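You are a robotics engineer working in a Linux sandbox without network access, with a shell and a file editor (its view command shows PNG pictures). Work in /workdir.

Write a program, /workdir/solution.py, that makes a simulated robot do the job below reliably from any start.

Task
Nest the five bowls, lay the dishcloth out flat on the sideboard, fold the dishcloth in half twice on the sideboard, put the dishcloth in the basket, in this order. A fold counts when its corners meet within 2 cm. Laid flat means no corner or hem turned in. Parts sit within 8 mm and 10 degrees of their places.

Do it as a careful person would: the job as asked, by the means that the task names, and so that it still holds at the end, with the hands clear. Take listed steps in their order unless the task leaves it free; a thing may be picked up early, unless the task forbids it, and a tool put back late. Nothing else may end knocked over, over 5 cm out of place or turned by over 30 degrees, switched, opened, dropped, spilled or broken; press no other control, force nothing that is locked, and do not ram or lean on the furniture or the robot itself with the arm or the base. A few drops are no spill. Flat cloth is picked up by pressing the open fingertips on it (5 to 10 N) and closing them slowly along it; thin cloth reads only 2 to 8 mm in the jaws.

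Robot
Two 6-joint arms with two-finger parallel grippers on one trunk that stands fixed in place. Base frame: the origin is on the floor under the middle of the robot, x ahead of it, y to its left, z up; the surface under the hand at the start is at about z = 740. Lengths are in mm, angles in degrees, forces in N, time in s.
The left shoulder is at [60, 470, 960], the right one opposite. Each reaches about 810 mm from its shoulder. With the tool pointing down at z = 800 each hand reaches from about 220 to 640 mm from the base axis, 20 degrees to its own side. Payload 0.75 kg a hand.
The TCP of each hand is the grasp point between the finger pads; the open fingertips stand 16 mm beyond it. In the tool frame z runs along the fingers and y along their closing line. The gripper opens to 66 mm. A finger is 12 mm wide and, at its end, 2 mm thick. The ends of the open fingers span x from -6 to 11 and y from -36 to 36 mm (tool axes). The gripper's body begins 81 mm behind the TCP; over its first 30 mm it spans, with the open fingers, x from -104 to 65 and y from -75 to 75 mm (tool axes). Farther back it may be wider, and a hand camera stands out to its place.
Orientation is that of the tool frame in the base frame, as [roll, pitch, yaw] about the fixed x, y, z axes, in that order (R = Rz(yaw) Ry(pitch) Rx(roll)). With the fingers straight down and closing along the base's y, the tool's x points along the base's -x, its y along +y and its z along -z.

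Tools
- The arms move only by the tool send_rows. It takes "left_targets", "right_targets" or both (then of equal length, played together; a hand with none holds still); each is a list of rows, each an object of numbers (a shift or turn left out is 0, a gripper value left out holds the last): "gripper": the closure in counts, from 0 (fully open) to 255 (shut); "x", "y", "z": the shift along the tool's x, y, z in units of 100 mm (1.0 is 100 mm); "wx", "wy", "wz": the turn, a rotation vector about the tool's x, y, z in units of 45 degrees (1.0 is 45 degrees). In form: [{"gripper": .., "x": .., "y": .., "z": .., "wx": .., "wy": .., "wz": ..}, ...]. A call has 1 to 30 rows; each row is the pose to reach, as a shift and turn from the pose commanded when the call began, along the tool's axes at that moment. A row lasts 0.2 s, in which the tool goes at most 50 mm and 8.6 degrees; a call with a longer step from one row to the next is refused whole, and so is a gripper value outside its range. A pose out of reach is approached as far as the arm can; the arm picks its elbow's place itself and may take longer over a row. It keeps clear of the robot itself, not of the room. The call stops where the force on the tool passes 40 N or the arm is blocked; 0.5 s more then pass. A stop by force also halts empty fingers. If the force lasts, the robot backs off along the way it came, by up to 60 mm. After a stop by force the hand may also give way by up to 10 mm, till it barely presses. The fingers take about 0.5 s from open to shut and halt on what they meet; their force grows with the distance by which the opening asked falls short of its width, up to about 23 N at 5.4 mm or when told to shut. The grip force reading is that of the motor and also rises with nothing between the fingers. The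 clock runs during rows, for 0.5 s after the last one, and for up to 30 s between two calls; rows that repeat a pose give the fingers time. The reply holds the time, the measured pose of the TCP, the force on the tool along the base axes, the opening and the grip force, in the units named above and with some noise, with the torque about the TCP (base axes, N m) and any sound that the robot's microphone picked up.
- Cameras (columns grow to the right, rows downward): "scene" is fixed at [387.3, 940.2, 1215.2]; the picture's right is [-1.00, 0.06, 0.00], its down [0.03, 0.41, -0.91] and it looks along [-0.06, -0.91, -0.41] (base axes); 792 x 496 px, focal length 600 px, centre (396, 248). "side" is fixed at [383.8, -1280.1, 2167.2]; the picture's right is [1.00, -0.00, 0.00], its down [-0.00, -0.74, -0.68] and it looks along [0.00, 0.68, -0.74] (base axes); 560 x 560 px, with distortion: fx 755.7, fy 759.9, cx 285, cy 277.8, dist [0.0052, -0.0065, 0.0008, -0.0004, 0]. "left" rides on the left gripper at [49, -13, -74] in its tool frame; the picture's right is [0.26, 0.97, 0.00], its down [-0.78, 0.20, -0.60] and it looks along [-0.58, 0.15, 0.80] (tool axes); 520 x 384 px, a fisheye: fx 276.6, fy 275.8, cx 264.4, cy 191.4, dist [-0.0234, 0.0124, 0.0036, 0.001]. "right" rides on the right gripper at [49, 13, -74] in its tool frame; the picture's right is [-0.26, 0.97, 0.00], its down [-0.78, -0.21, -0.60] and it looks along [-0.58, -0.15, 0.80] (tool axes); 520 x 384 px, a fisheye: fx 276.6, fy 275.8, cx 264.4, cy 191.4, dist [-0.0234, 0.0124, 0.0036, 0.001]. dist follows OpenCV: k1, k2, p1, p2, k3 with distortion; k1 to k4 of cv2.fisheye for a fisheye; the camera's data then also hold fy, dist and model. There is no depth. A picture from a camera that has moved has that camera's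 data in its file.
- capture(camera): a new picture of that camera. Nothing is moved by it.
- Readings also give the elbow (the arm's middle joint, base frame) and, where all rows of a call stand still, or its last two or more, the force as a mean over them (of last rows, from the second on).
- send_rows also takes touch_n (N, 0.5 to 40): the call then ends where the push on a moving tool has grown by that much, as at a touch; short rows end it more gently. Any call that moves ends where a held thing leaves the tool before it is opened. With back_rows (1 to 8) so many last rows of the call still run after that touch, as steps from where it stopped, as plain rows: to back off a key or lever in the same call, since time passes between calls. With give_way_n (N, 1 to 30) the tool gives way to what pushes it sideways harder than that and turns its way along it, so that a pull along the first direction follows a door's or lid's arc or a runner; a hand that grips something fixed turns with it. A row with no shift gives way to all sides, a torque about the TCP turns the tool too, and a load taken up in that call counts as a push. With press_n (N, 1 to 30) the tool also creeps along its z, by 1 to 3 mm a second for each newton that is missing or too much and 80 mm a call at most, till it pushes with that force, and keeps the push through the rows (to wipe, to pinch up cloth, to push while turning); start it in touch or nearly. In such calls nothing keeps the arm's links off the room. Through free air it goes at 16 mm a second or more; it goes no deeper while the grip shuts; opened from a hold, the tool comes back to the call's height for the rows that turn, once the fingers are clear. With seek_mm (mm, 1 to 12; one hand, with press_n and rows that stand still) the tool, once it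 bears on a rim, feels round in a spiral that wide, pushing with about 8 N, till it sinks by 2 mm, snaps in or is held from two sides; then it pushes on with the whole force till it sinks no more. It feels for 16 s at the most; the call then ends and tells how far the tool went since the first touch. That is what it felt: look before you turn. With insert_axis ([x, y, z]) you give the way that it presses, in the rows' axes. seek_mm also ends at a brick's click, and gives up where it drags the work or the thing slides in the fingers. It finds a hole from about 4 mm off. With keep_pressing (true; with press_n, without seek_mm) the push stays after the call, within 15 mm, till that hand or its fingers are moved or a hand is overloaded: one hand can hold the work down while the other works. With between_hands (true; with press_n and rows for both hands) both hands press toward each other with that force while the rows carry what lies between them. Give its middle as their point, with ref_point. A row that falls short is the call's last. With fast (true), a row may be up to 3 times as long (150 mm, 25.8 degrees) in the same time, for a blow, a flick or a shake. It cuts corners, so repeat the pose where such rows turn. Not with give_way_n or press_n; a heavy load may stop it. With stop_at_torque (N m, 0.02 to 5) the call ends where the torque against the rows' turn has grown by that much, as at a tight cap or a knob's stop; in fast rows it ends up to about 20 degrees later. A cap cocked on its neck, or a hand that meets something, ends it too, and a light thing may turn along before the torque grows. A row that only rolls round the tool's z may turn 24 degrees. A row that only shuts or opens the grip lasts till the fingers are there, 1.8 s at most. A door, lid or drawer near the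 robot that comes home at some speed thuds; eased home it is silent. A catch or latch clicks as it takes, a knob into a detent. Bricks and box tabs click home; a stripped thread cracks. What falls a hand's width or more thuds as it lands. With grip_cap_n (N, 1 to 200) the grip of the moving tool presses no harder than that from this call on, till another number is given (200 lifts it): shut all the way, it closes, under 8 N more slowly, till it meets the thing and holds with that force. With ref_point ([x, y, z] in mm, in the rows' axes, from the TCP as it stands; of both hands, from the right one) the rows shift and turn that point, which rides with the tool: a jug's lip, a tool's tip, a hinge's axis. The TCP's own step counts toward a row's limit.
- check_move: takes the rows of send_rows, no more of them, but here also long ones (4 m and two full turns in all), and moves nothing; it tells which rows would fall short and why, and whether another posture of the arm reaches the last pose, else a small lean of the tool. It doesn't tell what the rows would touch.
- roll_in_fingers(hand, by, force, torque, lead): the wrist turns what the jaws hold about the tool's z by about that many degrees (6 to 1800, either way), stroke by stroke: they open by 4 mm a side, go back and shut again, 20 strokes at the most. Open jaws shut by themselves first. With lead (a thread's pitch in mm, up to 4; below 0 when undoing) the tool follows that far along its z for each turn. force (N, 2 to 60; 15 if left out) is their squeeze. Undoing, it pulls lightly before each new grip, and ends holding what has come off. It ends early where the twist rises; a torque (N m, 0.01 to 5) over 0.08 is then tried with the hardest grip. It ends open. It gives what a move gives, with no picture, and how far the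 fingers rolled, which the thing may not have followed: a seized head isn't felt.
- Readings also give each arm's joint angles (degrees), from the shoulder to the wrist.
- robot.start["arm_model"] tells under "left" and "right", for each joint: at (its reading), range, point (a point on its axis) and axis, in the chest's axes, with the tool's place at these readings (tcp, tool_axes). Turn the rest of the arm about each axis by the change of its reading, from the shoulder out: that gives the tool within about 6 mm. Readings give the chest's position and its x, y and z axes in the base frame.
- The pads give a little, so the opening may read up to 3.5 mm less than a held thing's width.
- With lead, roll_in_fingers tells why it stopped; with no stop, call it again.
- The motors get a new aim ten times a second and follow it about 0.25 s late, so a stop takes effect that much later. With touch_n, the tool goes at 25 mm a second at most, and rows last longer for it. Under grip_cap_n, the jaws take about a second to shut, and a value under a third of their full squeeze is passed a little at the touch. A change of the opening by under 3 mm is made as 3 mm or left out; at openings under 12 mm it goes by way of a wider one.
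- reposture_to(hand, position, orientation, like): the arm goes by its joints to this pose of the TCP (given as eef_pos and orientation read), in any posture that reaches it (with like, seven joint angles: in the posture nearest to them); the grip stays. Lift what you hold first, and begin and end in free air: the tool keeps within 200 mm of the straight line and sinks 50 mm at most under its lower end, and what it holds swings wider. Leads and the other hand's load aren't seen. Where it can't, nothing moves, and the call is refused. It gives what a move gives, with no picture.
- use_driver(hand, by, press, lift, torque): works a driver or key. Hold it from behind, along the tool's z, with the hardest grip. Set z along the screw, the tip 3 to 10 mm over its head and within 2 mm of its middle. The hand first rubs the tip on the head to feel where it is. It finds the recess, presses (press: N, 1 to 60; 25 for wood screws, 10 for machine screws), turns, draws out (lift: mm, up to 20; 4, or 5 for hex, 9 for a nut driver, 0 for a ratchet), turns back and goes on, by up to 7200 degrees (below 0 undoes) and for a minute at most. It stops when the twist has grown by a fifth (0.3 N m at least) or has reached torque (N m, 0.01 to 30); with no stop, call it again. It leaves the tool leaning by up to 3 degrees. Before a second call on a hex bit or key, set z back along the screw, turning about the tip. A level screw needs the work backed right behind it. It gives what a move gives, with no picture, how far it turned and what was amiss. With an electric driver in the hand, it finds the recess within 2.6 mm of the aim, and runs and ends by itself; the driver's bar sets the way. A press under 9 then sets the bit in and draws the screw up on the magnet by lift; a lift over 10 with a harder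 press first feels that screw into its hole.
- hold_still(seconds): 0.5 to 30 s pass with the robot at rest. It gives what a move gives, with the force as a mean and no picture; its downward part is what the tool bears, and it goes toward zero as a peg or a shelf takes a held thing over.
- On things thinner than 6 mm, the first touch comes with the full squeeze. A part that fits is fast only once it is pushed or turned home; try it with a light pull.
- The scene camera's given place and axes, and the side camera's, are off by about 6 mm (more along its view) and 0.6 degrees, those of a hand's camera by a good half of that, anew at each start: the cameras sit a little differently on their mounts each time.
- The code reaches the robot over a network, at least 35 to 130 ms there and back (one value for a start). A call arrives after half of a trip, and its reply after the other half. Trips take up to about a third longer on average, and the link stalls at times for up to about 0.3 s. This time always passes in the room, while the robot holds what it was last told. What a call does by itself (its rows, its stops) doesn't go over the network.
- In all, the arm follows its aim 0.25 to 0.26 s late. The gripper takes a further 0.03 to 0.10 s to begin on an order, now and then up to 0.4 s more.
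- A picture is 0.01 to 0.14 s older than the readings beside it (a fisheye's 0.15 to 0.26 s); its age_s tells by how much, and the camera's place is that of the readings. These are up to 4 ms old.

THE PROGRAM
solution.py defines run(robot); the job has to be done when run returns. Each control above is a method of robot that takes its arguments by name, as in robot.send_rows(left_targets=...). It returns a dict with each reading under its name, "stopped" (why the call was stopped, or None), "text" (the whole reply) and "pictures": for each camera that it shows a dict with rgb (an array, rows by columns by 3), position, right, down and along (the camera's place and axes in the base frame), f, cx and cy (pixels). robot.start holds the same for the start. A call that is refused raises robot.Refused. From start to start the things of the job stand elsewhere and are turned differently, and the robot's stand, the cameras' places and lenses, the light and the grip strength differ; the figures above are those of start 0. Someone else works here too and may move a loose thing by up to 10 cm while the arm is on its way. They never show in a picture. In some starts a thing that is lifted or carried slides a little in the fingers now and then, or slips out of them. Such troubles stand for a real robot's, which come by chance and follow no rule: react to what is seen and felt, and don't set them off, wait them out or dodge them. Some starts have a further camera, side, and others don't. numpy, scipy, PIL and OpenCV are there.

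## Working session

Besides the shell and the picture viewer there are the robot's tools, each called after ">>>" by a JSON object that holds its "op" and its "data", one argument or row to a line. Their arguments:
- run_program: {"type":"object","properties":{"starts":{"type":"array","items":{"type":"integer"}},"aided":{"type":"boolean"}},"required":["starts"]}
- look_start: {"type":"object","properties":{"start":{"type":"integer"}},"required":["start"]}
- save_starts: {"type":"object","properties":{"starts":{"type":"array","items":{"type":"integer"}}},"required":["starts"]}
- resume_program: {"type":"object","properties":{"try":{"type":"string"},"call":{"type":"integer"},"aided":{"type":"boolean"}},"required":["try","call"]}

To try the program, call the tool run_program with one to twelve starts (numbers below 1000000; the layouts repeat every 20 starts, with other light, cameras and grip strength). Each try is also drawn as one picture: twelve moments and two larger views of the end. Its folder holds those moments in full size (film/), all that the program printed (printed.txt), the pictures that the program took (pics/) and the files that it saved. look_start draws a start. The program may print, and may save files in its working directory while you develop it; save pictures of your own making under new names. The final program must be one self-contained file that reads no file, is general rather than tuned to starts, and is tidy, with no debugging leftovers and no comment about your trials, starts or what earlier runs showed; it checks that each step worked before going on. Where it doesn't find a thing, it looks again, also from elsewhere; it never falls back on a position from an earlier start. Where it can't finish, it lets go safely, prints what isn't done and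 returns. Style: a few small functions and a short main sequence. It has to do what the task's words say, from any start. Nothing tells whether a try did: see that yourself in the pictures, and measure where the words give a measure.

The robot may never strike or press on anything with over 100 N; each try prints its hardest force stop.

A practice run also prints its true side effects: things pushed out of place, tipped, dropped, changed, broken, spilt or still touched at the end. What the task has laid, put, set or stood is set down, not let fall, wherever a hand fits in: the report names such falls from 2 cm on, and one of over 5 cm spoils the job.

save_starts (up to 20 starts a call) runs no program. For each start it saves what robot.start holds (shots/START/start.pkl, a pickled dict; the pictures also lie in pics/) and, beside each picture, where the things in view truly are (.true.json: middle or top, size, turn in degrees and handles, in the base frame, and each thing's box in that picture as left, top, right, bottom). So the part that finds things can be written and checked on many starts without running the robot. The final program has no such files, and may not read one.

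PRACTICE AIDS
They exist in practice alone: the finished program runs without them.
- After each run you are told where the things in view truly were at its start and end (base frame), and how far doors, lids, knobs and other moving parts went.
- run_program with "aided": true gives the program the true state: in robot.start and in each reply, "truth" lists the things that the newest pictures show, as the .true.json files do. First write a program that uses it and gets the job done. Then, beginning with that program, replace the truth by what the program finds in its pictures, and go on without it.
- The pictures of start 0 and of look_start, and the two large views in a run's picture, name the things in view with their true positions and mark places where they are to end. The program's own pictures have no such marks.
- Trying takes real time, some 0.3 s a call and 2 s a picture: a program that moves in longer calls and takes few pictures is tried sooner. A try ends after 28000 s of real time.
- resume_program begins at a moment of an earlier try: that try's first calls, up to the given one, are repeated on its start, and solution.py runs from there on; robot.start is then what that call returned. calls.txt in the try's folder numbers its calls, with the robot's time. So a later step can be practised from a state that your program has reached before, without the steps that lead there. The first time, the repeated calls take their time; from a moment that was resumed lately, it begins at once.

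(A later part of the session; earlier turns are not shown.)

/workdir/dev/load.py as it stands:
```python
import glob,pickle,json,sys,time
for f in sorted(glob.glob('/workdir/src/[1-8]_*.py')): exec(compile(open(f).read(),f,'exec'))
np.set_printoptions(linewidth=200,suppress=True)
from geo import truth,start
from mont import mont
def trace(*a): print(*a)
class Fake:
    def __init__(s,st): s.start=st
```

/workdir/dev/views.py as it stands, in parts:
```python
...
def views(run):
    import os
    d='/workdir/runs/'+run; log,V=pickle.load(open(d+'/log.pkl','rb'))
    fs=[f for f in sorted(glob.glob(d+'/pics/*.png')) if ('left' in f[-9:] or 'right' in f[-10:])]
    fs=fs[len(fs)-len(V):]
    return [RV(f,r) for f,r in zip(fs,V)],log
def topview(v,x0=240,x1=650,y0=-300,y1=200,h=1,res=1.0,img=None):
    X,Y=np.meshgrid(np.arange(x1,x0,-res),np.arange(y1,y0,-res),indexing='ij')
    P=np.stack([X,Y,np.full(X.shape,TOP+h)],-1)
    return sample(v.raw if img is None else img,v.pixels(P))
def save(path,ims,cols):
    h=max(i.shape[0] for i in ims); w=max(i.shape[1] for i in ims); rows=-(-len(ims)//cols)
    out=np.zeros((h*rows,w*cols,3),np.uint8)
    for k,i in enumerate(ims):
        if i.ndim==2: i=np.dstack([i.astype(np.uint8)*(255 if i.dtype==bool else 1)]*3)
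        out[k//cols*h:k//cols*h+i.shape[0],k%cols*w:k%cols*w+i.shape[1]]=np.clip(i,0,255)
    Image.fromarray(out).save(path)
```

```bash
cd /workdir && cat src/2_view.py src/3_bowls.py
```

```text
# ---------------------------------------------------------------- pictures

FINGER_CORNER = np.array([9.0, 33.0, 15.0])   # an open finger's corner nearest to the camera
FINGER_HULL = np.array([[10, -1, 16], [-2, -1, 16], [10, 3, 16], [23, 18, -40], [30, 22, -50],
                        [30, -1, -50], [-17, -1, -55], [-12, 0, -80], [10, 30, -75]], float)


class View:
    """A hand camera's picture, with the arm's state when it was taken."""

    def __init__(self, picture, arm):
        self.arm, self.joints, self.width = arm, arm.joints, arm.width
        self.rgb = cv2.GaussianBlur(picture["rgb"].astype(np.float32), (0, 0), 0.7)
        hue, self.saturation, self.value = cv2.split(cv2.cvtColor(self.rgb, cv2.COLOR_RGB2HSV))
        self.hue = np.where(hue > 300, hue - 360, hue)
        self.focal = np.array([picture["f"], picture["fy"]])
        self.centre = np.array([picture["cx"], picture["cy"]])
        self.bend = np.r_[np.array(picture["dist"])[::-1], 1.0]
        self.place()

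    def place(self):
        """Work out the camera's pose from the arm's present calibration."""
        tcp, axes, _ = self.arm.chain(self.joints + self.arm.offset)
        self.tool = tcp, axes
        self.eye, self.axes = tcp + axes @ self.arm.mount[0], axes @ self.arm.mount[1]

    def pixels(self, points):
        local = (points - self.eye) @ self.axes
        angle = np.arctan2(np.linalg.norm(local[..., :2], axis=-1), local[..., 2])[..., None]
        return unit(local[..., :2]) * angle * np.polyval(self.bend, angle ** 2) * self.focal + self.centre

    def sights(self, pixels):
        """Directions of the pixels in the camera's own axes."""
        plane = (pixels - self.centre) / self.focal
        angle = bent = np.linalg.norm(plane, axis=-1, keepdims=True)
        for _ in range(4):
            angle = bent / np.polyval(self.bend, angle ** 2)
        return np.concatenate([unit(plane) * np.sin(angle), np.cos(angle)], axis=-1)

    def on_level(self, pixels, height=0.0):
        rays = self.sights(pixels) @ self.axes.T
        return self.eye + rays * (TOP + height - self.eye[2]) / np.minimum(rays[..., 2:], -1e-3)

    def tool_pixels(self, points):
        return self.pixels(self.tool[0] + points @ self.tool[1].T)

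    def hidden(self):
        """Mask of the picture's border and of what the fingers cover."""
        mask = np.ones(self.value.shape, np.uint8)
        mask[2:-2, 2:-2] = self.value[2:-2, 2:-2] < 12
        share = np.linspace(0, 1, 12)[:, None, None, None]
        for side in (-1, 1):
            hull = (FINGER_HULL + [0, self.width / 2, 0]) * [1, side, 1]
            lines = (hull[:, None] * share + hull * (1 - share)).reshape(-1, 3)
            cv2.fillConvexPoly(mask, cv2.convexHull(self.tool_pixels(lines).astype(np.int32)), 1)
        return grow(mask, 3)

    def coloured(self, low, high, least, most=1.0):
        """Mask of a range of hue and saturation."""
        return ((self.hue >= low) & (self.hue <= high) & (self.saturation >= least)
                & (self.saturation <= most) & (self.value > 20))

    def outline(self, contour, barred):
        """Sub-pixel sights along a contour, off the barred mask, weighted by the edge's sharpness."""
        along = np.roll(contour, -4, 0) - np.roll(contour, 4, 0)
        keep = ~barred[contour[:, 1], contour[:, 0]] & (np.arange(len(contour)) % 3 == 0)
        points, across = contour[keep], unit(along[keep, ::-1] * [-1.0, 1.0])
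        if len(points) < 8:
            return np.zeros((0, 3)), np.zeros(0)
        steps = np.arange(-3, 3.1, 0.25)
        profile = sample(self.rgb, points[:, None] + across[:, None] * steps[:, None])
        slope = np.linalg.norm(profile[:, 4:] - profile[:, :-4], axis=2)
        peak = np.maximum(slope - 0.85 * slope.max(1, keepdims=True), 0) + 1e-9
        shift = peak @ steps[2:-2] / peak.sum(1)
        return self.sights(points + across * shift[:, None]), np.clip(slope.max(1) / 15, 0.1, 1)


def sample(image, pixels):
    pixels = pixels.astype(np.float32)
    return cv2.remap(image, pixels[..., 0], pixels[..., 1], cv2.INTER_LINEAR)


def disc(radius):
    return cv2.getStructuringElement(cv2.MORPH_ELLIPSE, (2 * radius + 1,) * 2)


def grow(mask, radius):
    return cv2.dilate(mask.astype(np.uint8), disc(radius)) > 0


def shrink(mask, radius):
    return cv2.erode(mask.astype(np.uint8), disc(radius)) > 0


def contours(mask, least_area):
    """Outer contours of a mask, the largest first."""
    found, _ = cv2.findContours(mask.astype(np.uint8), cv2.RETR_EXTERNAL, cv2.CHAIN_APPROX_NONE)
    found = sorted(found, key=cv2.contourArea, reverse=True)
    return [contour[:, 0] for contour in found if cv2.contourArea(contour) >= least_area]


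# ---------------------------------------------------------------- seeing the bowls

class Bowl:
    """A bowl of the set: a cone's frustum of known size and colour, and where its foot is."""

    def __init__(self, name, rim, height, foot, colour):
        self.name, self.rim, self.height, self.colour = name, rim, height, colour
        self.flare = (rim - foot) / height
        self.place = None

    def blob(self, view, within):
        """Contour of the largest patch of its colour near its place (anywhere, if that is unknown)."""
        mask = shrink(grow(view.coloured(*self.colour), 1), 1)
        best, best_size = None, 0.0
        for contour in contours(mask, 120):
            middle = view.on_level(contour.mean(0), 0.7 * self.height)
            if self.place is not None and np.linalg.norm((middle - self.place)[:2]) > within:
                continue
            filled = cv2.fillPoly(np.zeros(mask.shape, np.uint8), [contour], 1)
            size = (cv2.distanceTransform(filled, cv2.DIST_L2, 3).max()
                    * np.linalg.norm(middle - view.eye) / view.focal[0])
            if best_size < size < 1.6 * self.rim and size > (0.25 if within < 99 else 0.62) * self.rim:
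                best, best_size = contour, size
        return best

    def barred(self, view, bowls):
        """Mask of where the fingers or a bowl that stands elsewhere may cut its outline."""
        mask = view.hidden()
        for other in bowls:
            if other is not self and np.linalg.norm((other.place - self.place)[:2]) > 25:
                mask |= grow(shrink(view.coloured(*other.colour), 2), 4)
        return mask

    def sightings(self, view, bowls, within):
        """Sights along its outline, and their weights."""
        contour = self.blob(view, within)
        if contour is None:
            return np.zeros((0, 3)), np.zeros(0)
        return view.outline(contour, self.barred(view, bowls))

    def misses(self, view, sights, foot, axes=np.eye(3)):
        """By how many pixels the sights pass outside its silhouette, with its foot there."""
        eye, rays = (view.eye - foot) @ axes, sights @ view.axes.T @ axes
        drift = rays[:, :2] / np.minimum(rays[:, 2:], -0.02)
        start, pace = eye[:2] - drift * eye[2], np.linalg.norm(drift, axis=1) + 1e-9
        along = (start * drift).sum(1) / pace
        aside = np.sqrt(np.maximum((start ** 2).sum(1) - along ** 2, 0))
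        ratio = np.minimum(self.flare / pace, 0.9999)
        height = np.clip((aside * ratio / np.sqrt(1 - ratio ** 2) - along) / pace, 0, self.height)
        point = start + drift * height[:, None]
        gap = np.linalg.norm(point, axis=1) - self.rim + self.flare * (self.height - height)
        distance = np.hypot(np.linalg.norm(point - eye[:2], axis=1), eye[2] - height)
        return gap / np.hypot(1, (unit(point) * drift).sum(1)) / distance * view.focal[0]


def bowl_set():
    """The five bowls, the largest first."""
    return [Bowl("blue", 55.7, 50.3, 46.2, (196, 240, 0.30)),
            Bowl("green", 47.7, 46.4, 37.8, (76, 160, 0.30)),
            Bowl("yellow", 40.2, 42.5, 30.8, (34, 64, 0.68)),
            Bowl("orange", 32.2, 38.6, 22.9, (14, 31, 0.72)),
            Bowl("red", 24.4, 34.8, 14.8, (-14, 12, 0.63))]


# ---------------------------------------------------------------- calibration

SURVEY = {  # fingertip place, yaw, lean and its heading: varied enough to tell the joints apart
    "right": [((380, -280, 960), 0, 0, 0), ((430, -90, 950), 90, 40, 90), ((380, 30, 975), 60, 25, 80),
              ((335, 20, 970), 20, 38, 80), ((370, 70, 895), 45, 35, 70), ((420, 90, 870), 90, 35, 70),
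              ((370, -60, 885), 90, 0, 0), ((430, -30, 850), 0, 20, 0)],
    "left": [((365, 120, 900), -30, 22, -70), ((435, 150, 900), 60, 25, 90), ((405, 170, 925), 20, 22, 90),
             ((470, 260, 935), 0, -15, 0), ((435, 325, 875), -70, 20, -90), ((385, 255, 865), 0, 20, 0),
             ((400, 200, 865), -90, 0, 0), ((370, 250, 980), 0, 0, 0)]}
WOOD = (16, 44, 0.27, 0.68)


def finger_corners(views):
    """Pixels of the two open fingers' corners: the dark shapes that stay put in all the views."""
    steady = np.percentile([view.value for view in views], 75, axis=0).astype(np.float32)
    corners = []
    for side in (-1, 1):
        corner = FINGER_CORNER * [1, side, 1]
        expected, beyond = views[0].tool_pixels(np.array([corner, corner + [1.2, -0.6 * side, 0.6]]))
        left, top = expected.astype(int) - 40
        window = cv2.resize(steady[top:top + 100, left:left + 80], None, fx=4, fy=4)
        split, _ = cv2.threshold(window.astype(np.uint8), 0, 1, cv2.THRESH_OTSU)
        split = (np.median(window[window <= split]) + np.percentile(window[window > split], 15)) / 2
        contour = contours(window < split, 0)[0]
        ahead = contour @ unit(beyond - expected)
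        corners.append((contour[ahead > ahead.max() - 2].mean(0) - 1.5) / 4 + (left, top))
    return np.array(corners)


def board_sightings(view, bowls):
    """Sights along the outline of the bare wood."""
    barred = view.hidden()
    for bowl in bowls:
        barred |= grow(shrink(view.coloured(*bowl.colour), 1), 6)
    found = [view.outline(contour, barred)[0] for contour in contours(shrink(grow(
        view.coloured(*WOOD), 1), 1), 1500)]
    sights = np.vstack(found + [np.zeros((0, 3))])
    rays = sights @ view.axes.T
    points = view.eye + rays * (TOP - view.eye[2]) / np.minimum(rays[:, 2:], -1e-3)
    near = (np.linalg.norm(points - view.eye, axis=1) < 550) & (abs(points[:, 1]) < 420)
    return sights[near], points[near, 0]


def commonest(values, low, high):
    marks = np.arange(low, high)
    return float(marks[np.argmax([(abs(values - mark) < 3).sum() for mark in marks])])


def adjust(body, bowls, views, nominal, corners, state, within, scales):
    """Fit joint offsets, camera mounts, the bowls' places and the top's edges to all the views."""
    def apply(x):
        for arm, part in zip(body.arms, (x[:12], x[12:24])):
            arm.offset = part[:6]
            arm.mount = (nominal[arm][0] + part[6:9], nominal[arm][1] @ turn(part[9:]))
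        for bowl, xy in zip(bowls, x[24:34].reshape(5, 2)):
            bowl.place = at(xy)
        body.front, body.wall = x[34:]
        for view in views:
            view.place()

    def residuals(x):
        apply(x)
        parts = []
        for arm in body.arms:
            view = next(view for view in views if view.arm is arm)
            miss = view.tool_pixels(FINGER_CORNER * [[1, -1, 1], [1, 1, 1]]) - corners[arm]
            parts += [miss.ravel() / 2] * 60
        parts += [bowl.misses(view, sights, bowl.place) * weight for view, bowl, sights, weight in rims]
        for view, edge, sights in edges:
            normal = unit(np.cross([0, 1, 0], at((x[34 + edge], 0)) - view.eye))
            parts.append(0.6 * view.focal[0] * sights @ view.axes.T @ normal)
        return np.concatenate(parts)

    apply(state)
    rims = [(view, bowl, *bowl.sightings(view, bowls, within)) for view in views for bowl in bowls]
    wood = [(view, *board_sightings(view, bowls)) for view in views]
    depths = np.concatenate([xs for _, _, xs in wood])
    state = np.r_[state[:34], commonest(depths, 200, 320), commonest(depths, 580, 700)]
    edges = [(view, edge, sights[abs(xs - state[34 + edge]) < within / 4])
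             for view, sights, xs in wood for edge in (0, 1) if within < 60]
    spread = np.r_[np.tile([3, 2, 2, 6, 3, 5, 5, 5, 5, 0.35, 0.35, 0.35], 2), np.full(12, 40.0)]
    state = fit(residuals, np.r_[np.zeros(24), state[24:]], spread, scales, state)
    apply(state)
    return state


def calibrate(body, bowls, views):
    nominal = {arm: arm.mount for arm in body.arms}
    corners = {arm: finger_corners([view for view in views if view.arm is arm]) for arm in body.arms}
    places = []
    for bowl in bowls:
        blobs = [(view, bowl.blob(view, np.inf)) for view in views]
        seen = [view.on_level(blob.mean(0), 0.7 * bowl.height) for view, blob in blobs if blob is not None]
        if len(seen) < 2:
            raise Unfinished(f"the {bowl.name} bowl was not found")
        places += list(np.median(seen, axis=0)[:2])
    state = np.r_[np.zeros(24), places, 0, 0]
    for within, scales in ((90, np.geomspace(30, 3, 8)), (50, (3, 2, 1.5, 1)), (30, [0.7] * 6)):
        state = adjust(body, bowls, views, nominal, corners, state, within, scales)


def survey(body):
    """Pictures of the sideboard from both hands in varied postures."""
    views = []
    for arm in (body.right, body.left):
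        for place, *angles in SURVEY[arm.name]:
            body.go({arm: [(np.array(place, float), pointing(*angles))]}, rest=2, width=OPEN)
            arm.sag = arm.sag + 0.3 * (arm.aim - arm.joints)
            views.append(body.look(arm))
        if arm is body.right:
            body.go({arm: [body.park_pose(arm)]})
    return views


# ---------------------------------------------------------------- nesting the bowls

BITE = 11.0                                   # how far the fingertips go down a bowl's wall
CARRY = 62.0                                  # height of a carried bowl's foot: over all the rims
NARROWING = np.geomspace(12, 0.8, 10)


def find_bowl(view, bowl, bowls, within=130):
    """Update the bowl's place from a view; False if it does not show there, standing upright."""
    sights, weights = bowl.sightings(view, bowls, within)
    if len(sights) < 18:
        return False
    height = bowl.place[2] - TOP
    middle = view.on_level(bowl.blob(view, within).mean(0), height + 0.7 * bowl.height)
    best, best_count = None, 0
    for start in (bowl.place, middle):
        xy = fit(lambda xy: bowl.misses(view, sights, at(xy, height)) * weights,
                 start[:2], (60, 60), NARROWING)
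        count = (abs(bowl.misses(view, sights, at(xy, height))) < 2.5).sum()
        if count > best_count:
            best, best_count = xy, count
    span = bowl.rim / np.linalg.norm(middle - view.eye) * view.focal[0]
    if best_count < max(0.45 * len(sights), 0.4 * span):
        return False
    bowl.place = at(best, height)
    return True


def overlook(body, arm, point, distance=230):
    """A view of a point from as nearly straight above as the arm allows."""
    sight = np.array([-0.33, 0.08 * arm.side, 0.94])
    bearing = np.degrees(np.arctan2(*(point - arm.points[0])[1::-1]))
    for lean, heading in ((-16, 0), (-8, 0), (0, 0), (10, bearing), (20, bearing), (30, bearing)):
        axes = pointing(0, lean, heading)
        pose = point - axes @ (distance * sight + arm.mount[0] - TIP), axes
        if arm.ease(pose) > 8 and body.room(pose) > 15:
            break
    travel(body, arm, pose, rest=2, width=OPEN)
    return body.look(arm)


def travel(body, arm, pose, clearance=75.0, **how):
    """Go to a pose by a way on which the fingertips keep a height over the sideboard."""
    ends = [(at(p, max(p[2] - TOP, clearance)), axes) for p, axes in (arm.goal, pose)]
    route = [end for end, own in zip(ends, (arm.goal, pose)) if end[0][2] > own[0][2] + 1]
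    body.go({arm: route + [pose]}, **how)


def search_bowl(body, arm, bowl, bowls):
    """Look for a bowl from over its last place, then from over other parts of the sideboard."""
    for point in (bowl.place, at((400, 330)), at((520, 300)), at((480, 150)), at((360, 150))):
        view = overlook(body, arm, point + 25 * UP, 270)
        for other in bowls:
            if other is not bowl and other.place[2] == TOP:
                find_bowl(view, other, bowls)
        if find_bowl(view, bowl, bowls, 250):
            return
    raise Unfinished(f"the {bowl.name} bowl was not found standing upright")


def rim_grip(bowl, foot, bearing, flip, lean):
    """Pose of the fingers astride the bowl's wall, on the side that the bearing names."""
    out = level(bearing)
    down, across = -unit(UP + bowl.flare * out), flip * unit(out - bowl.flare * UP)
    axes = np.column_stack([np.cross(across, down), across, down]) @ turn([0, lean, 0])
    return foot + UP * (bowl.height - BITE) + out * (bowl.rim - 1.3 - bowl.flare * BITE), axes


def plan_grip(body, arm, bowl, host, standing):
    """Choose (bearing, flip, lean) to take a bowl and the bearing at which to set it in its host."""
    def cost(foot, bearing, flip, lean):
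        pose = rim_grip(bowl, foot, bearing, flip, lean)
        facing = np.degrees(np.arccos(np.clip(-unit(pose[1][:2, 0])[0], -1, 1)))
        if body.room(pose) < 8 or facing > 125:
            return np.inf
        ease = min(arm.ease(pose), arm.ease(shifted(pose, CARRY * UP)))
        return (np.inf if ease < 0 else max(0, 25 - ease) + max(0, 30 - body.room(pose))
                + 0.2 * abs(lean) + 0.02 * facing)

    def crowding(bearing):
        finger = bowl.place + level(bearing) * (bowl.rim + 12)
        gap = min(np.linalg.norm((other.place - finger)[:2]) - other.rim for other in standing)
        return 3 * max(0, 22 - gap)

    plans = []
    for flip in (-1, 1):
        for lean in (0, -12, 12, -24, 24):
            picks = {b: cost(bowl.place, b, flip, lean) + crowding(b) for b in range(0, 360, 15)}
            puts = {b: cost(host.place, b, flip, lean) for b in range(0, 360, 15)}
            for pick in picks:
                for put in puts:
                    swing = abs((put - pick + 180) % 360 - 180)
                    if swing <= 90:
                        plans.append((picks[pick] + puts[put] + 0.05 * swing, pick, flip, lean, put))
    if not np.isfinite(min(plans)[0]):
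        raise Unfinished(f"the {bowl.name} bowl is out of reach")
    return min(plans)[1:]


def held_pose(view, bowl, bowls, grip):
    """Foot and axes of a held bowl as seen from the fingertips, or None if it is not in them."""
    tip, axes = view.tool[0] + view.tool[1] @ TIP, view.tool[1]
    gripped = rim_grip(bowl, np.zeros(3), *grip)

    def hanging(x):
        spin = turn(x[3:]) @ gripped[1].T
        return x[:3] - spin @ gripped[0], spin

    def misses(x):
        foot, spin = hanging(x)
        return bowl.misses(view, sights, tip + axes @ foot, axes @ spin)

    contour = contours(shrink(grow(view.coloured(*bowl.colour), 1), 1), 1500)
    if not contour:
        return None
    sights, weights = view.outline(np.vstack(contour[:2]), bowl.barred(view, bowls))
    if len(sights) < 15:
        return None
    x = fit(lambda x: misses(x) * weights, np.zeros(6), (1, 0.4, 2, 1.5, 6, 1.5), 2 * NARROWING)
    trace("held", bowl.name, x.round(1), len(sights), (abs(misses(x)) < 3).mean().round(2))
    if (abs(misses(x)) < 3).mean() < 0.35 or x[2] > BITE + 4:
        return None
    return hanging(x)


def pick_bowl(body, arm, bowl, bowls, host):
    """Take a bowl by its rim and lift it; the grip and the bearing planned for setting it down."""
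    standing = [other for other in bowls if other is not bowl]
    for _ in range(5):
        planned = bowl.place
        *grip, put = plan_grip(body, arm, bowl, host, standing)
        lift = UP * (68 + BITE - bowl.height)
        travel(body, arm, shifted(rim_grip(bowl, planned, *grip), lift), width=OPEN, tolerance=2.5, rest=2)
        if not find_bowl(body.look(arm), bowl, bowls):
            search_bowl(body, arm, bowl, bowls)
        elif np.linalg.norm(bowl.place - planned) < 12:
            break
    else:
        raise Unfinished(f"the {bowl.name} bowl could not be lined up")
    trace("pick", bowl.name, bowl.place.round(1), (bowl.place - planned).round(1), grip, put)
    pose = rim_grip(bowl, bowl.place, *grip)
    body.fingers([arm], 22)
    body.go({arm: [shifted(pose, 22 * unit(UP + bowl.flare * level(grip[0]))), pose]}, speed=70, tolerance=1.2)
    trace("at", (arm.pose[0] - pose[0]).round(1), arm.force)
    body.fingers([arm], 0, rows=4)
    body.go({arm: [shifted(pose, CARRY * UP)]}, speed=90, rest=2)
    return grip, put


def nest_one(body, arm, bowl, bowls, host):
    """Carry a bowl over its host and lower it in; False if it left the fingers on the way."""
    grip, put = pick_bowl(body, arm, bowl, bowls, host)
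    base = bowls[0]
    seat = base.height - bowl.height
    if held_pose(body.look(arm), bowl, bowls, grip) is None:
        return False
    body.go({arm: [rim_grip(bowl, at(host.place, CARRY), put, *grip[1:])]}, speed=130, tolerance=2, rest=2)
    view = body.look(arm)
    held = held_pose(view, bowl, bowls, grip)
    if held is None:
        return False
    before = base.place
    if find_bowl(view, base, bowls):
        trace("base", (base.place - before).round(1))
        base.place = before
    tilt = np.cross(arm.goal[1] @ held[1][:, 2], UP)
    axes = turn(unit(tilt) * np.degrees(np.arcsin(np.linalg.norm(tilt)))) @ arm.goal[1]

    def pose(height):
        return at((host.place + base.place) / 2, height) - axes @ held[0], axes

    body.go({arm: [pose(CARRY), pose(seat + 22)]}, speed=80, tolerance=1.2)
    body.go({arm: [pose(seat + 5)]}, speed=40)
    trace("put", (arm.pose[0] - arm.goal[0]).round(1), arm.force, arm.width)
    body.go({arm: [shifted(arm.goal, -2 * level(put))]}, width=8, rest=3)
    body.go({arm: [shifted(arm.goal, 25 * unit(UP + bowl.flare * level(put)))]}, speed=60, rest=0)
    bowl.place = at(host.place, seat)
    return True


def nest_bowls(body, bowls):
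    arm = body.left
    for host, bowl in zip(bowls, bowls[1:]):
        for _ in range(4):
            if nest_one(body, arm, bowl, bowls, host):
                view = overlook(body, arm, at(host.place, 50), 190)
                for each in bowls[:bowls.index(bowl) + 1]:
                    trace("nested", each.name, find_bowl(view, each, bowls), each.place.round(1))
                break
            body.fingers([arm], OPEN)
            search_bowl(body, arm, bowl, bowls)
        else:
            raise Unfinished(f"the {bowl.name} bowl could not be nested")



def slide_nest(body, bowls, y):
    """Push the nest along the sideboard to y, cradled between the open fingertips."""
    arm, base = body.left, bowls[0]

    def cradle(foot_y, height):
        return at((base.place[0], foot_y - 44), height), pointing(90, 24, 90)

    travel(body, arm, cradle(base.place[1] - 22, 75), width=OPEN)
    body.go({arm: [cradle(base.place[1] - 16, 18)]}, speed=70, tolerance=2)
    body.look(arm)
    body.go({arm: [cradle(y, 18)]}, speed=40, rest=2)
    trace(arm.force, (arm.pose[0] - arm.goal[0]).round(1))
    body.look(arm)
    body.go({arm: [cradle(y - 20, 22), cradle(y - 25, 80)]}, speed=70)
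    for bowl in bowls:
        bowl.place = np.array([base.place[0], y, bowl.place[2]])
```

```bash
cd /workdir && cat dev/hook.py dev/xp.py dev/m1.py dev/m13.py dev/m14.py dev/build.sh
```

```text
# ---- development hook
import pickle, os, sys, traceback, time
_LOG=[]; _T=[0.0]; _B=[0]; _TR=open('trace.txt','w') if os.path.exists('solution.py') and os.path.exists('printed.txt') else sys.stdout
np.set_printoptions(linewidth=200,suppress=True)
def trace(*a): print('%.0f #%d'%(_T[0],len(_LOG)+_B[0]),*a,file=_TR,flush=True)
class Tap:
    def __init__(s,robot): s.robot=robot; s.start=robot.start; s.Refused=robot.Refused; s.truth=None
    def __getattr__(s,n):
        def f(**k):
            r=getattr(s.robot,n)(**k)
            _T[0]=r.get('t',_T[0]); s.truth=r.get('truth',s.truth)
            _LOG.append((n,{a:b for a,b in k.items() if 'targets' not in a},{a:b for a,b in r.items() if a!='pictures'}))
            if r.get('stopped') or n!='capture':
                extra=[l for l in r['text'].split('\n') if not l.startswith(('t:','left_','right_','chest')) and 'joints allow' not in l]
                if extra: trace('!!',n,' | '.join(extra)[:300])
            return r
        return f
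_VIEWS=[]
_look=Body.look
def _look2(self,arm):
    v=_look(self,arm); _VIEWS.append((len(_LOG),arm.name,v.joints,v.width,v.eye,v.axes,v.tool)); return v
Body.look=_look2
def checkpoint(body,name,*things):
    rb=body.robot; body.robot=None
    st=dict(call=len(_LOG)+_B[0],arms=[dict(a.__dict__) for a in body.arms],front=body.front,wall=body.wall,things=[[dict(t.__dict__) for t in x] if isinstance(x,list) and hasattr(x[0],'__dict__') else x for x in things])
    body.robot=rb; pickle.dump(st,open(name+'.pkl','wb')); trace('checkpoint',name)
def restore(robot,path):
    st=pickle.load(open(path,'rb')); body=Body.__new__(Body); body.robot=robot
    body.arms=tuple(Arm.__new__(Arm) for _ in range(2)); body.left,body.right=body.arms
    for a,d in zip(body.arms,st['arms']): a.__dict__.update(d)
    body.front,body.wall=st['front'],st['wall']; _B[0]=st['call']
    bowls=bowl_set()
    for b,d in zip(bowls,st['things'][0]): b.place=d['place']
    return body,bowls,st['things'][1:]
def run(robot):
    try: main(Tap(robot))
    except Exception:
        trace(traceback.format_exc()[-900:]); print(traceback.format_exc()[-300:])
    pickle.dump((_LOG,_VIEWS),open('log.pkl','wb')); pickle.dump(_CMD,open('cmd.pkl','wb'))
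def cloth_truth(body,cam='left'):
    rb=body.robot
    for t in rb.truth or []:
        if t['name']=='dishcloth': return t
def tc(body,label=''):
    t=cloth_truth(body)
    trace('CLOTH',label,None if t is None else (np.array(t['own_corners']).astype(int).tolist(),t['top_z'],t['lies_open']))
    return None if t is None else np.array(t['own_corners'])
def st(body,l='',arms=None):
    trace(l,*[(a.name[0],a.pose[0].round(1).tolist(),(a.pose[0]-a.goal[0]).round(1).tolist(),a.force.tolist(),a.width) for a in (arms or body.arms)])
_CMD=[]
_send=Body.send
def _send2(self,commands,grip=None,**o):
    r=_send(self,commands,grip,**o)
    rep=_LOG[-1][2]
    for a in commands: _CMD.append((len(_LOG)+_B[0],a.name,a.command,a.aim,a.joints,a.force,np.array(rep[a.name+'_moment']),a.chain(a.joints)[2]))
    return r
Body.send=_send2
def hold(point,yaw,lean,roll=0):
    return point+UP*6.5*abs(np.sin(np.radians(lean))),pointing(yaw,lean,yaw)@turn([roll,0,0])
def route(*ws): return {a:[w[a] for w in ws] for a in ws[0]}
def bearing(v): return np.degrees(np.arctan2(v[1],v[0]))
def xtouch(body,P,force=7,top=3.0):
    arms=list(P); depth={a:top for a in arms}
    for k in range(8):
        body.go({a:[shifted(P[a],depth[a]*UP)] for a in arms},speed=30,rest=2)
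        soft=[a for a in arms if a.force[2]<force]
        if not soft: break
        for a in soft: depth[a]-=3
    st(body,'touch',arms); return {a:a.pose[0][2]-P[a][0][2] for a in arms}
def xclose(body,arms,width):
    ws=list(np.arange(width-9,13,-8.5))+[0] if width>31 else [width*.7,width*.45,0]; body.send({a:[a.command]*len(ws) for a in arms},ws)
def xpinch(body,P,width=30,look=False,top=3.0):
    arms=list(P)
    for a in arms: travel(body,a,shifted(P[a],70*UP),width=width)
    body.go({a:[shifted(P[a],20*UP)] for a in arms},speed=80,tolerance=1.2)
    dz=xtouch(body,P,8,top)
    if look: [body.look(a) for a in arms]
    xclose(body,arms,width); st(body,'shut',arms)
    if look: [body.look(a) for a in arms]
    tc(body,'shut')
    return dz
def xview(body,c=(400,-20),d=400):
    L,R=body.arms
    travel(body,L,body.park_pose(L))
    overlook(body,R,at(c),d); return tc(body,'view')
def xflat(body):
    L,R=arms=body.arms
    body.look(L); T=tc(body)
    if T is None: T=xview(body)
    C={L:at(T[3]),R:at(T[2])}
    P={a:hold(C[a]-level(45*a.side)*12,-45*a.side,22) for a in arms}
    xpinch(body,P)
    Y=5
    def both(x,h,w=161,yaw=-45,lean=20): return {a:hold(at((x,Y+a.side*w),h),yaw*a.side,lean) for a in arms}
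    body.go({a:[shifted(P[a],40*UP)] for a in arms},speed=60)
    body.go(route(both(450,290,150),both(300,280)),speed=110,rest=6); tc(body,'hang')
    body.go(route(both(305,255),both(415,140),both(520,28),both(545,12)),speed=80); st(body,'laid'); tc(body,'laid')
    body.fingers(arms,22)
    body.go(route(both(545,40)),speed=60); T=tc(body,'released'); body.fingers(arms,0)
    P=both(549,0,165,lean=15)
    body.go({a:[shifted(P[a],20*UP)] for a in arms},speed=60); xtouch(body,P,6)
    body.go({a:[shifted(P[a],60*UP)] for a in arms},speed=60); tc(body,'pressed')
    xview(body,(420,0),430)




def looks(body): return [body.look(a) for a in body.arms]
def scene(body): body.robot.capture(camera='scene')
def true_grips(body,B,length):
    L,R=body.arms; b={L:B[0],R:B[1]}; ey=unit(B[0]-B[1]); out={}
    for a in body.arms:
        d=a.pose[0]-b[a]; u=-a.side*(d@ey); out[a]=np.array([u,length-np.linalg.norm(d-(d@ey)*ey)])
    trace('GRIPS',[g.round(1) for g in out.values()]); return out
def xhover(body,P,width=34):
    arms=list(P)
    for a in arms: travel(body,a,shifted(P[a],70*UP),width=width)
    body.go({a:[shifted(P[a],22*UP)] for a in arms},speed=80,tolerance=1.2)
    body.go({a:[P[a]] for a in arms},speed=40,tolerance=1.0); st(body,'hover'); looks(body)
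    xclose(body,arms,width); st(body,'shut',arms); tc(body,'shut')
def zlay1(body,bottom,Y=80):
    L,R=arms=body.arms
    G={a:np.array([22.,20.]) for a in arms}; F=[Y,0]
    def both(x,h,slope=90,slack=2,yaw=-45,lean=22):
        n=np.array([np.cos(np.radians(slope)),0,-np.sin(np.radians(slope))]); spin=turn(F[1]*UP)
        return {a:hold(at((460,F[0]),h)+spin@(np.array([x-460,a.side*(180-G[a][0]-slack),0])+(G[a][1]-20)*n),F[1]+yaw*a.side,lean) for a in arms}
    body.go({a:[shifted(a.goal,50*UP)] for a in arms},speed=60,rest=2); looks(body)
    x0=(L.goal[0][0]+R.goal[0][0])/2
    body.go(route(both(max(x0,320),280,slack=8,yaw=-70),both(500,280,slack=8,lean=30)),speed=110,rest=8); G.update(true_grips(body,tc(body,'hang')[bottom],280)); looks(body)
    body.go(route(both(500,280,lean=30),both(495,252,lean=30),both(430,225,75),both(290,135,60),both(315,125,90)),speed=70); T=tc(body,'apex')[bottom]; looks(body)
    m=(T[0]+T[1])/2; F[1]=bearing(T[0]-T[1])-90; F[0]=m[1]-(m[0]-460)*np.tan(np.radians(F[1])); x=m[0]-23
    body.go(route(both(x-75,108,120),both(x-35,75,145),both(x-10,40,165),both(x,18,180)),speed=60); st(body,'laid'); tc(body,'laid')
    body.fingers(arms,22)
    body.go(route(both(x,60,180)),speed=60); body.fingers(arms,OPEN); T=tc(body,'released'); looks(body); scene(body)
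    return T
def xpinch1(body,a,P,width,film=False,force=8):
    travel(body,a,shifted(P,70*UP),width=width)
    body.go({a:[shifted(P,20*UP)]},speed=80,tolerance=1.2)
    xtouch(body,{a:P},force); trace('M',(np.array(_LOG[-1][2][a.name+'_moment'])@a.pose[1]).round(2))
    if film:
        body.look(a)
        for w in (width*.75,width*.52,width*.3,0):
            body.send({a:[a.command]},[w]); body.look(a)
    else: xclose(body,[a],width)
    st(body,'shut',[a]); tc(body,'shut')
def xpress(body,a,xy,yaw,lean=10,heading=None,width=0,force=6,slide=None,label='pressed',h0=35,stay=False):
    P=(at(xy,6.5*np.sin(np.radians(lean))),pointing(yaw,lean,yaw if heading is None else heading))
    travel(body,a,shifted(P,h0*UP),clearance=h0,width=width,tolerance=1.5)
    xtouch(body,{a:P},force)
    if slide is not None: body.go({a:[shifted(a.goal,np.array([*slide,0.]))]},speed=30,rest=2); st(body,'slid',[a])
    tc(body,'down')
    if not stay: body.go({a:[shifted(a.goal,45*UP)]},speed=60,rest=2)
    return tc(body,label)
def fold1(body,Y=90,w=160):
    L,R=arms=body.arms
    travel(body,R,(at((400,-200),150),pointing(0))); travel(body,L,(at((400,200),150),pointing(0)))
    for a,i in ((R,2),(L,3)):
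        body.look(a); T=tc(body); P=hold(at(T[i])-level(45*a.side)*14,-45*a.side,22)
        xpinch1(body,a,P,34)
        body.go({a:[shifted(P,20*UP),shifted(P,np.array([-10,-30*a.side,25]))]},speed=50)
    F=[Y,0]
    def both(x,h,w=w,yaw=-45,lean=22):
        spin=turn(F[1]*UP)
        return {a:hold(at((460,F[0]),h)+spin@np.array([x-460,a.side*w,0]),F[1]+yaw*a.side,lean) for a in arms}
    body.go({a:[shifted(a.goal,50*UP)] for a in arms},speed=60,rest=2)
    body.go(route(both(500,280,w-6,lean=30)),speed=110,rest=8); true_grips(body,tc(body,'hang')[[0,1]],280); looks(body)
    body.go(route(both(500,280,lean=30),both(495,252,lean=30),both(430,225),both(290,135),both(315,125)),speed=70); T=tc(body,'apex')[[0,1]]; looks(body)
    m=(T[0]+T[1])/2; F[1]=bearing(T[0]-T[1])-90; F[0]=m[1]-(m[0]-460)*np.tan(np.radians(F[1])); x=m[0]-15
    body.go(route(both(x-80,108),both(x-40,75),both(x-12,40),both(x,14)),speed=60,tolerance=1.5); st(body,'laid'); tc(body,'laid'); looks(body)
    body.fingers(arms,26)
    body.go(route(both(x,60)),speed=60); body.fingers(arms,OPEN); T=tc(body,'released'); looks(body)
    return T
def fold2_carry(body,Y=0,x0=345):
    L,R=arms=body.arms
    c0=(L.goal[0]+R.goal[0])/2; a0=bearing(R.goal[0]-L.goal[0]); w=np.linalg.norm((R.goal[0]-L.goal[0])[:2])/2
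    yl,yr=[np.degrees(np.arctan2(-a.goal[1][0,1],a.goal[1][1,1])) for a in arms]; trace('w',w,a0,yl,yr)
    def turned(f,h):
        c=c0[:2]+f*(np.array([x0,Y])-c0[:2]); ang=a0+f*(-90-a0); d=w*level(ang)[:2]
        return {L:(at(c-d,h),pointing(-45+ang,30,-45-30*f)),R:(at(c+d,h),pointing(YR+ang,30,110-35*f))}
    body.go(route(turned(0,60),turned(0.1,200),turned(0.4,330),turned(0.7,370),turned(1,370)),speed=90,rest=8); T=tc(body,'hang'); st(body,'hang'); scene(body)
    F=[Y,0]
    def both(x,h,lean=30):
        spin=turn(F[1]*UP)
        return {a:(at((x0,F[0]),h)+spin@np.array([x-x0,a.side*w,0]),pointing(F[1]+(-135 if a is L else YR-90),lean,-75*a.side)) for a in arms}
    body.go(route(both(x0,330),both(x0+75,290)),speed=70); tc(body,'touch'); scene(body)
    body.go(route(both(x0+220,175),both(x0+200,165)),speed=70); T=tc(body,'apex'); looks(body); scene(body); st(body)
    goal=(T[0]+T[3])/2+STACK; off=goal-both(x0,0)[R][0]; off[2]=0; trace('off',off.round(1))
    way=[both(x0+115,140),both(x0+55,98),both(x0+18,50,27),both(x0,16,25)]
    body.go(route(*[{a:shifted(p[a],off) for a in arms} for p in way[:3]]),speed=60); T=tc(body,'low'); scene(body)
    goal=(T[0]+T[3])/2+STACK; off=goal-both(x0,0)[R][0]; off[2]=0; trace('off',off.round(1))
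    body.go({a:[shifted(way[3][a],off)] for a in arms},speed=40,tolerance=1.5); tc(body,'laid'); st(body,'laid'); looks(body)
    body.fingers(arms,26)
    body.go({a:[shifted(a.goal,np.array([0,a.side*10,70]))] for a in arms},speed=60); T=tc(body,'released'); scene(body)
    xview(body,(430,0),300)
def roll_of(axes): return np.degrees(np.arcsin(axes[2,1]))
def bear(body,a,P,force=12,width=None):
    travel(body,a,shifted(P,50*UP),clearance=50,width=width)
    body.go({a:[shifted(P,14*UP)]},speed=80,tolerance=1.2)
    body.go({a:[shifted(P,3*UP)]},speed=40,rest=0)
    goal=shifted(P,2*UP); body.go({a:[goal]},press=force/2,rest=0); 
    for k in range(4):
        body.go({a:[goal]},press=force,rest=1)
        e=roll_of(a.pose[1])-roll_of(P[1]); M=np.array(_LOG[-1][2][a.name+'_moment'])@a.pose[1]
        trace('bear',a.name[0],(a.pose[0]-P[0]).round(1),a.force,'roll',e.round(2),'M',M.round(2))
        if abs(e)<0.3: break
        goal=goal[0],turn(-e*unit(np.cross(goal[1][:,1],UP)))@goal[1]
def squeeze(body,a):
    ws=list(np.arange(a.width-7,12,-7))+[0]; body.send({a:[a.command]*len(ws)},ws); st(body,'shut',[a])
def mid1(body,Y=0,W=40):
    L,R=arms=body.arms
    travel(body,R,(at((400,-200),150),pointing(0))); travel(body,L,(at((400,200),150),pointing(0)))
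    for a,i,j in ((R,1,2),(L,0,3)):
        body.look(a); T=tc(body); m=(T[i]+T[j])/2; b=bearing(T[j]-T[i])
        P=hold(at(m)-13*level(b+90*a.side),b-90*a.side,12)
        bear(body,a,P,12,W); body.look(a); squeeze(body,a); T=tc(body,'shut'); trace('dist',[np.linalg.norm(T[k]-a.pose[0]).round() for k in (i,j)]); looks(body)
        body.go({a:[shifted(P,8*UP)]},speed=50)
    w=np.linalg.norm((L.goal[0]-R.goal[0])[:2])/2; x0=(L.goal[0][0]+R.goal[0][0])/2; trace('w',w)
    def both(x,h,pitch=0):
        return {a:(at((x,Y+a.side*w),h),turn([0,-pitch,0])@pointing(-90*a.side,20,-90*a.side)) for a in arms}
    body.go(route(both(x0,90),both(x0-30,150),both(310,150)),speed=80,rest=5); tc(body,'hang'); scene(body)
    body.go(route(both(320,135),both(360,100),both(425,35,-15),both(460,16,-30)),speed=70); tc(body,'laid'); st(body); scene(body)
    body.fingers(arms,26)
    body.go({a:[shifted(a.goal,np.array([15,0,50]))] for a in arms},speed=60); T=tc(body,'released'); trace(cloth_truth(body)['corners'])
def main(robot):
    body=Body(robot); bowls=bowl_set()
    for arm in body.arms: body.begin(arm)
    calibrate(body,bowls,survey(body))
    trace([a.offset.round(1) for a in body.arms],round(body.front,1),round(body.wall,1))
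    checkpoint(body,'cal',bowls)
    nest_bowls(body,bowls)
    checkpoint(body,'nested',bowls)
    slide_nest(body,bowls,320)
    view=overlook(body,body.left,at(bowls[0].place,50),190)
    for b in bowls: trace('slid',b.name,find_bowl(view,b,bowls),b.place.round(1))
    checkpoint(body,'slid',bowls)
def main(robot):
    body,bowls,_=restore(robot,'/workdir/runs/022_start18/fold1.pkl')
    L,R=arms=body.arms
    body.look(R); T=tc(body); C=np.array(cloth_truth(body)['corners'])
    for a,tip,out in ((R,T[1],-45),(L,C[np.argmin(C[:,0]-C[:,1])],135)):
        yaw=out if a is R else out-180
        P=hold(at(tip,-2)-level(out)*22,yaw,5 if a is R else 0)
        bear(body,a,P,6,OPEN); body.look(a)
        for w in (50,36,22): body.send({a:[a.command]*2},[w+7,w]); body.look(a)
        squeeze(body,a); tc(body,'shut'); body.look(a)
        body.go({a:[shifted(P,60*UP-25*level(out))]},speed=50,rest=3); body.look(a); tc(body,'up'); st(body,'up',[a])
        body.go({a:[shifted(P,8*UP)]},speed=50,rest=3); tc(body,'down')
        body.fingers([a],50); body.go({a:[shifted(P,60*UP)]},speed=50,rest=2,width=OPEN); body.look(a); tc(body,'released')
        C=np.array(cloth_truth(body)['corners'])
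YR=35; STACK=np.array([13,13,0])
def main(robot):
    body,bowls,_=restore(robot,'/workdir/runs/023_start18/fold1.pkl')
    L,R=arms=body.arms
    body.look(R); T=tc(body); trace(cloth_truth(body)['corners'])
    tip=np.array([max(T[1][0],T[2][0]-4),min(T[1][1],T[2][1]),0])
    P=hold(at(tip)-level(-45)*17,45,15)
    xpinch1(body,R,P,42); body.look(R)
    body.go({R:[shifted(P,12*UP),(P[0]+[0,0,20],pointing(YR,30,110))]},speed=50); T=tc(body,'R up'); C=np.array(cloth_truth(body)['corners']); trace(C)
    c=C[np.argmin(C[:,0]+C[:,1])]
    P=hold(at(c)-level(-135)*16,-45,30)
    xpinch1(body,L,P,46); looks(body)
    fold2_carry(body)
#!/bin/sh
cd /workdir; cat src/[1-8]_*.py dev/hook.py dev/xp.py dev/$1 > solution.py; python3 -m py_compile solution.py; date
```

```bash
cd /workdir
cat dev/views.py dev/mont.py dev/crop.py; ls runs | tail -30; ls runs/012_start18/pics | head -40; cat runs/028_start18/trace.txt | cut -c1-220
```

```text
"""load the views of a run: views(run) -> list of View-like"""
from load import *
from PIL import Image
class RV(View):
    def __init__(s,path,rec):
        pic=json.load(open(path[:-4]+'.json')); pic=pic.get('camera_data',pic); pic['rgb']=np.array(Image.open(path).convert('RGB'))
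        s.path=path; s.raw=pic['rgb']; s.rec=rec
        class A: pass
        a=A(); a.joints=rec[2]; a.width=rec[3]; a.name=rec[1]; a.side=1 if rec[1]=='left' else -1
        View.__init__(s,pic,a)
    def place(s): s.eye,s.axes,s.tool=s.rec[4:7]
def views(run):
    import os
    d='/workdir/runs/'+run; log,V=pickle.load(open(d+'/log.pkl','rb'))
    fs=[f for f in sorted(glob.glob(d+'/pics/*.png')) if ('left' in f[-9:] or 'right' in f[-10:])]
    fs=fs[len(fs)-len(V):]
    return [RV(f,r) for f,r in zip(fs,V)],log
def topview(v,x0=240,x1=650,y0=-300,y1=200,h=1,res=1.0,img=None):
    X,Y=np.meshgrid(np.arange(x1,x0,-res),np.arange(y1,y0,-res),indexing='ij')
    P=np.stack([X,Y,np.full(X.shape,TOP+h)],-1)
    return sample(v.raw if img is None else img,v.pixels(P))
def save(path,ims,cols):
    h=max(i.shape[0] for i in ims); w=max(i.shape[1] for i in ims); rows=-(-len(ims)//cols)
    out=np.zeros((h*rows,w*cols,3),np.uint8)
    for k,i in enumerate(ims):
        if i.ndim==2: i=np.dstack([i.astype(np.uint8)*(255 if i.dtype==bool else 1)]*3)
        out[k//cols*h:k//cols*h+i.shape[0],k%cols*w:k%cols*w+i.shape[1]]=np.clip(i,0,255)
    Image.fromarray(out).save(path)
import sys,cv2,numpy as np,os
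def mont(ims,out,cols=3,w=520):
    L=[]
    for im,name in ims:
        im=cv2.resize(im,(w,int(im.shape[0]*w/im.shape[1])),interpolation=cv2.INTER_AREA if im.shape[1]>w else cv2.INTER_CUBIC)
        cv2.putText(im,name,(8,20),0,0.55,(0,255,255),2); L.append(im)
    h=max(i.shape[0] for i in L)
    L=[np.vstack([i,np.zeros((h-i.shape[0],w,3),np.uint8)]) for i in L]
    while len(L)%cols: L.append(L[0]*0)
    cv2.imwrite(out,np.vstack([np.hstack(L[i:i+cols]) for i in range(0,len(L),cols)]),[cv2.IMWRITE_JPEG_QUALITY,92])
if __name__=='__main__':
    out,cols,w=sys.argv[1],int(sys.argv[2]),int(sys.argv[3])
    mont([(cv2.imread(f),os.path.basename(f)[:-4]) for f in sys.argv[4:]],out,cols,w)
import sys,cv2,numpy as np,os
# crop.py out cols x y w h k files...
out,cols,x,y,w,h=sys.argv[1],*map(int,sys.argv[2:7]); k=float(sys.argv[7]); L=[]
for f in sys.argv[8:]:
    im=cv2.resize(cv2.imread(f)[y:y+h,x:x+w],None,fx=k,fy=k,interpolation=cv2.INTER_CUBIC)
    im=(255*(im/255.)**0.75).astype(np.uint8)
    cv2.putText(im,os.path.basename(f)[:-4],(5,16),0,0.5,(0,255,255),1); L.append(im)
while len(L)%cols: L.append(L[0]*0)
cv2.imwrite(out,np.vstack([np.hstack(L[i:i+cols]) for i in range(0,len(L),cols)]),[cv2.IMWRITE_JPEG_QUALITY,92])
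004_start0
004_start1
004_start10
004_start6
005_start0
006_start0
007_start0
008_start0
009_start0
010_start0
011_start14
011_start18
011_start5
012_start18
013_start18
014_start18
015_start18
016_start18
017_start18
018_start18
019_start18
020_start18
021_start18
022_start18
023_start18
024_start18
025_start18
026_start18
027_start18
028_start18
154_left.json
154_left.png
155_left.json
155_left.png
192_right.json
192_right.png
212_left.json
212_left.png
213_right.json
213_right.png
226_left.json
226_left.png
227_right.json
227_right.png
231_left.json
231_left.png
232_right.json
232_right.png
236_right.json
236_right.png
0 #259 CLOTH  ([[498, 198, 741], [482, -162, 741], [482, -163, 751], [482, 182, 743]], 757.0, 0.52)
402 #269 bear r [ 0.8 -1.7  4.6] [-4.3 -2.6 16.3] roll 0.32 M [0.43 0.17 0.  ]
403 #270 bear r [ 0.9 -1.6  4.4] [-10.1  -8.4  13.9] roll -0.08 M [-0.43  0.09 -0.03]
405 #272 !! send_rows stopped in row 2 (right hand): the held thing left the tool; the commanded pose is now the measured one
414 #278 shut ('r', [468.4, -146.3, 742.8], [0.0, -0.0, 0.1], [0.1, 0.9, -0.1], 1.9)
414 #278 CLOTH shut ([[500, 193, 741], [473, -154, 740], [464, -144, 769], [484, 178, 743]], 769.0, 0.51)
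417 #281 CLOTH up ([[500, 193, 741], [458, -135, 805], [449, -124, 833], [484, 178, 743]], 833.0, 0.48)
417 #281 up ('r', [453.7, -127.2, 806.6], [4.9, 1.6, 8.1], [0.6, 0.2, -3.4], 1.9)
420 #282 CLOTH down ([[500, 193, 741], [475, -151, 757], [466, -140, 785], [484, 178, 743]], 785.0, 0.5)
423 #285 CLOTH released ([[500, 193, 741], [480, -161, 741], [463, -157, 766], [484, 178, 743]], 766.0, 0.53)
435 #295 bear l [-1.5  0.6  3.1] [-6.9  5.4 21.8] roll -0.16 M [-0.41 -0.02 -0.24]
436 #297 !! send_rows stops so far: 1, the hardest at 40 N | stopped in row 2 (left hand): the force on the tool passed its limit at 40 N (the readings are from after the stop); the commanded pose is now the measured one
438 #299 !! send_rows stops so far: 1, the hardest at 40 N
441 #301 !! send_rows stops so far: 1, the hardest at 40 N
442 #303 !! send_rows stops so far: 1, the hardest at 40 N
442 #303 shut ('l', [375.0, 179.4, 741.6], [1.3, 0.6, 0.2], [-0.2, 0.6, 0.6], 2.3)
442 #303 CLOTH shut ([[479, 202, 741], [472, -156, 741], [457, -153, 763], [470, 187, 743]], 771.0, 0.49)
445 #305 !! send_rows stops so far: 1, the hardest at 40 N
445 #306 CLOTH up ([[443, 191, 741], [472, -156, 741], [457, -154, 762], [435, 169, 757]], 835.0, 0.44)
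445 #306 up ('l', [393.8, 161.1, 807.6], [0.6, 0.3, 9.6], [-0.7, 1.4, -4.7], 2.3)
447 #307 !! send_rows stops so far: 1, the hardest at 40 N
447 #307 CLOTH down ([[446, 191, 741], [472, -156, 741], [457, -154, 762], [445, 174, 743]], 789.0, 0.46)
448 #308 !! send_rows stops so far: 1, the hardest at 40 N
451 #309 !! send_rows stops so far: 1, the hardest at 40 N
451 #310 CLOTH released ([[451, 195, 741], [472, -156, 741], [457, -154, 762], [450, 179, 746]], 778.0, 0.48)
```

View /workdir/start0/pics/000_right.png

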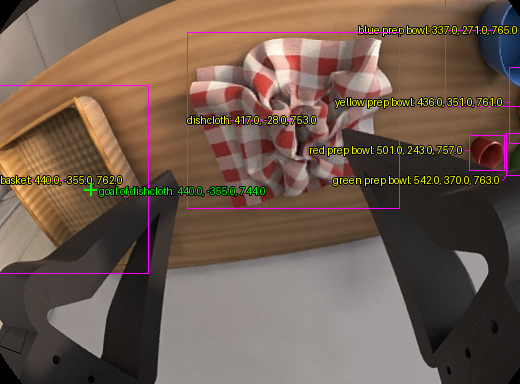

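```bash
cd /workdir/dev && cat load.py && cat > t1.py <<'E'
from views import *
V,log=views('011_start18')
print([(i,v.arm.name,v.eye.round().tolist()) for i,v in enumerate(V[:9])])
save('/workdir/v/a.png',[topview(V[i],290,570,-180,120,4,0.6) for i in (1,6,7)],3)
E
python3 t1.py
```

```text
import glob,pickle,json,sys,time
for f in sorted(glob.glob('/workdir/src/[1-8]_*.py')): exec(compile(open(f).read(),f,'exec'))
np.set_printoptions(linewidth=200,suppress=True)
from geo import truth,start
from mont import mont
def trace(*a): print(*a)
class Fake:
    def __init__(s,st): s.start=st
[(0, 'right', [336.0, -268.0, 1042.0]), (1, 'right', [417.0, -182.0, 982.0]), (2, 'right', [341.0, -36.0, 1031.0]), (3, 'right', [280.0, -34.0, 1026.0]), (4, 'right', [313.0, 7.0, 944.0]), (5, 'right', [392.0, 5.0, 913.0]), (6, 'right', [357.0, -104.0, 969.0]), (7, 'right', [357.0, -17.0, 919.0]), (8, 'left', [305.0, 164.0, 965.0])]
```

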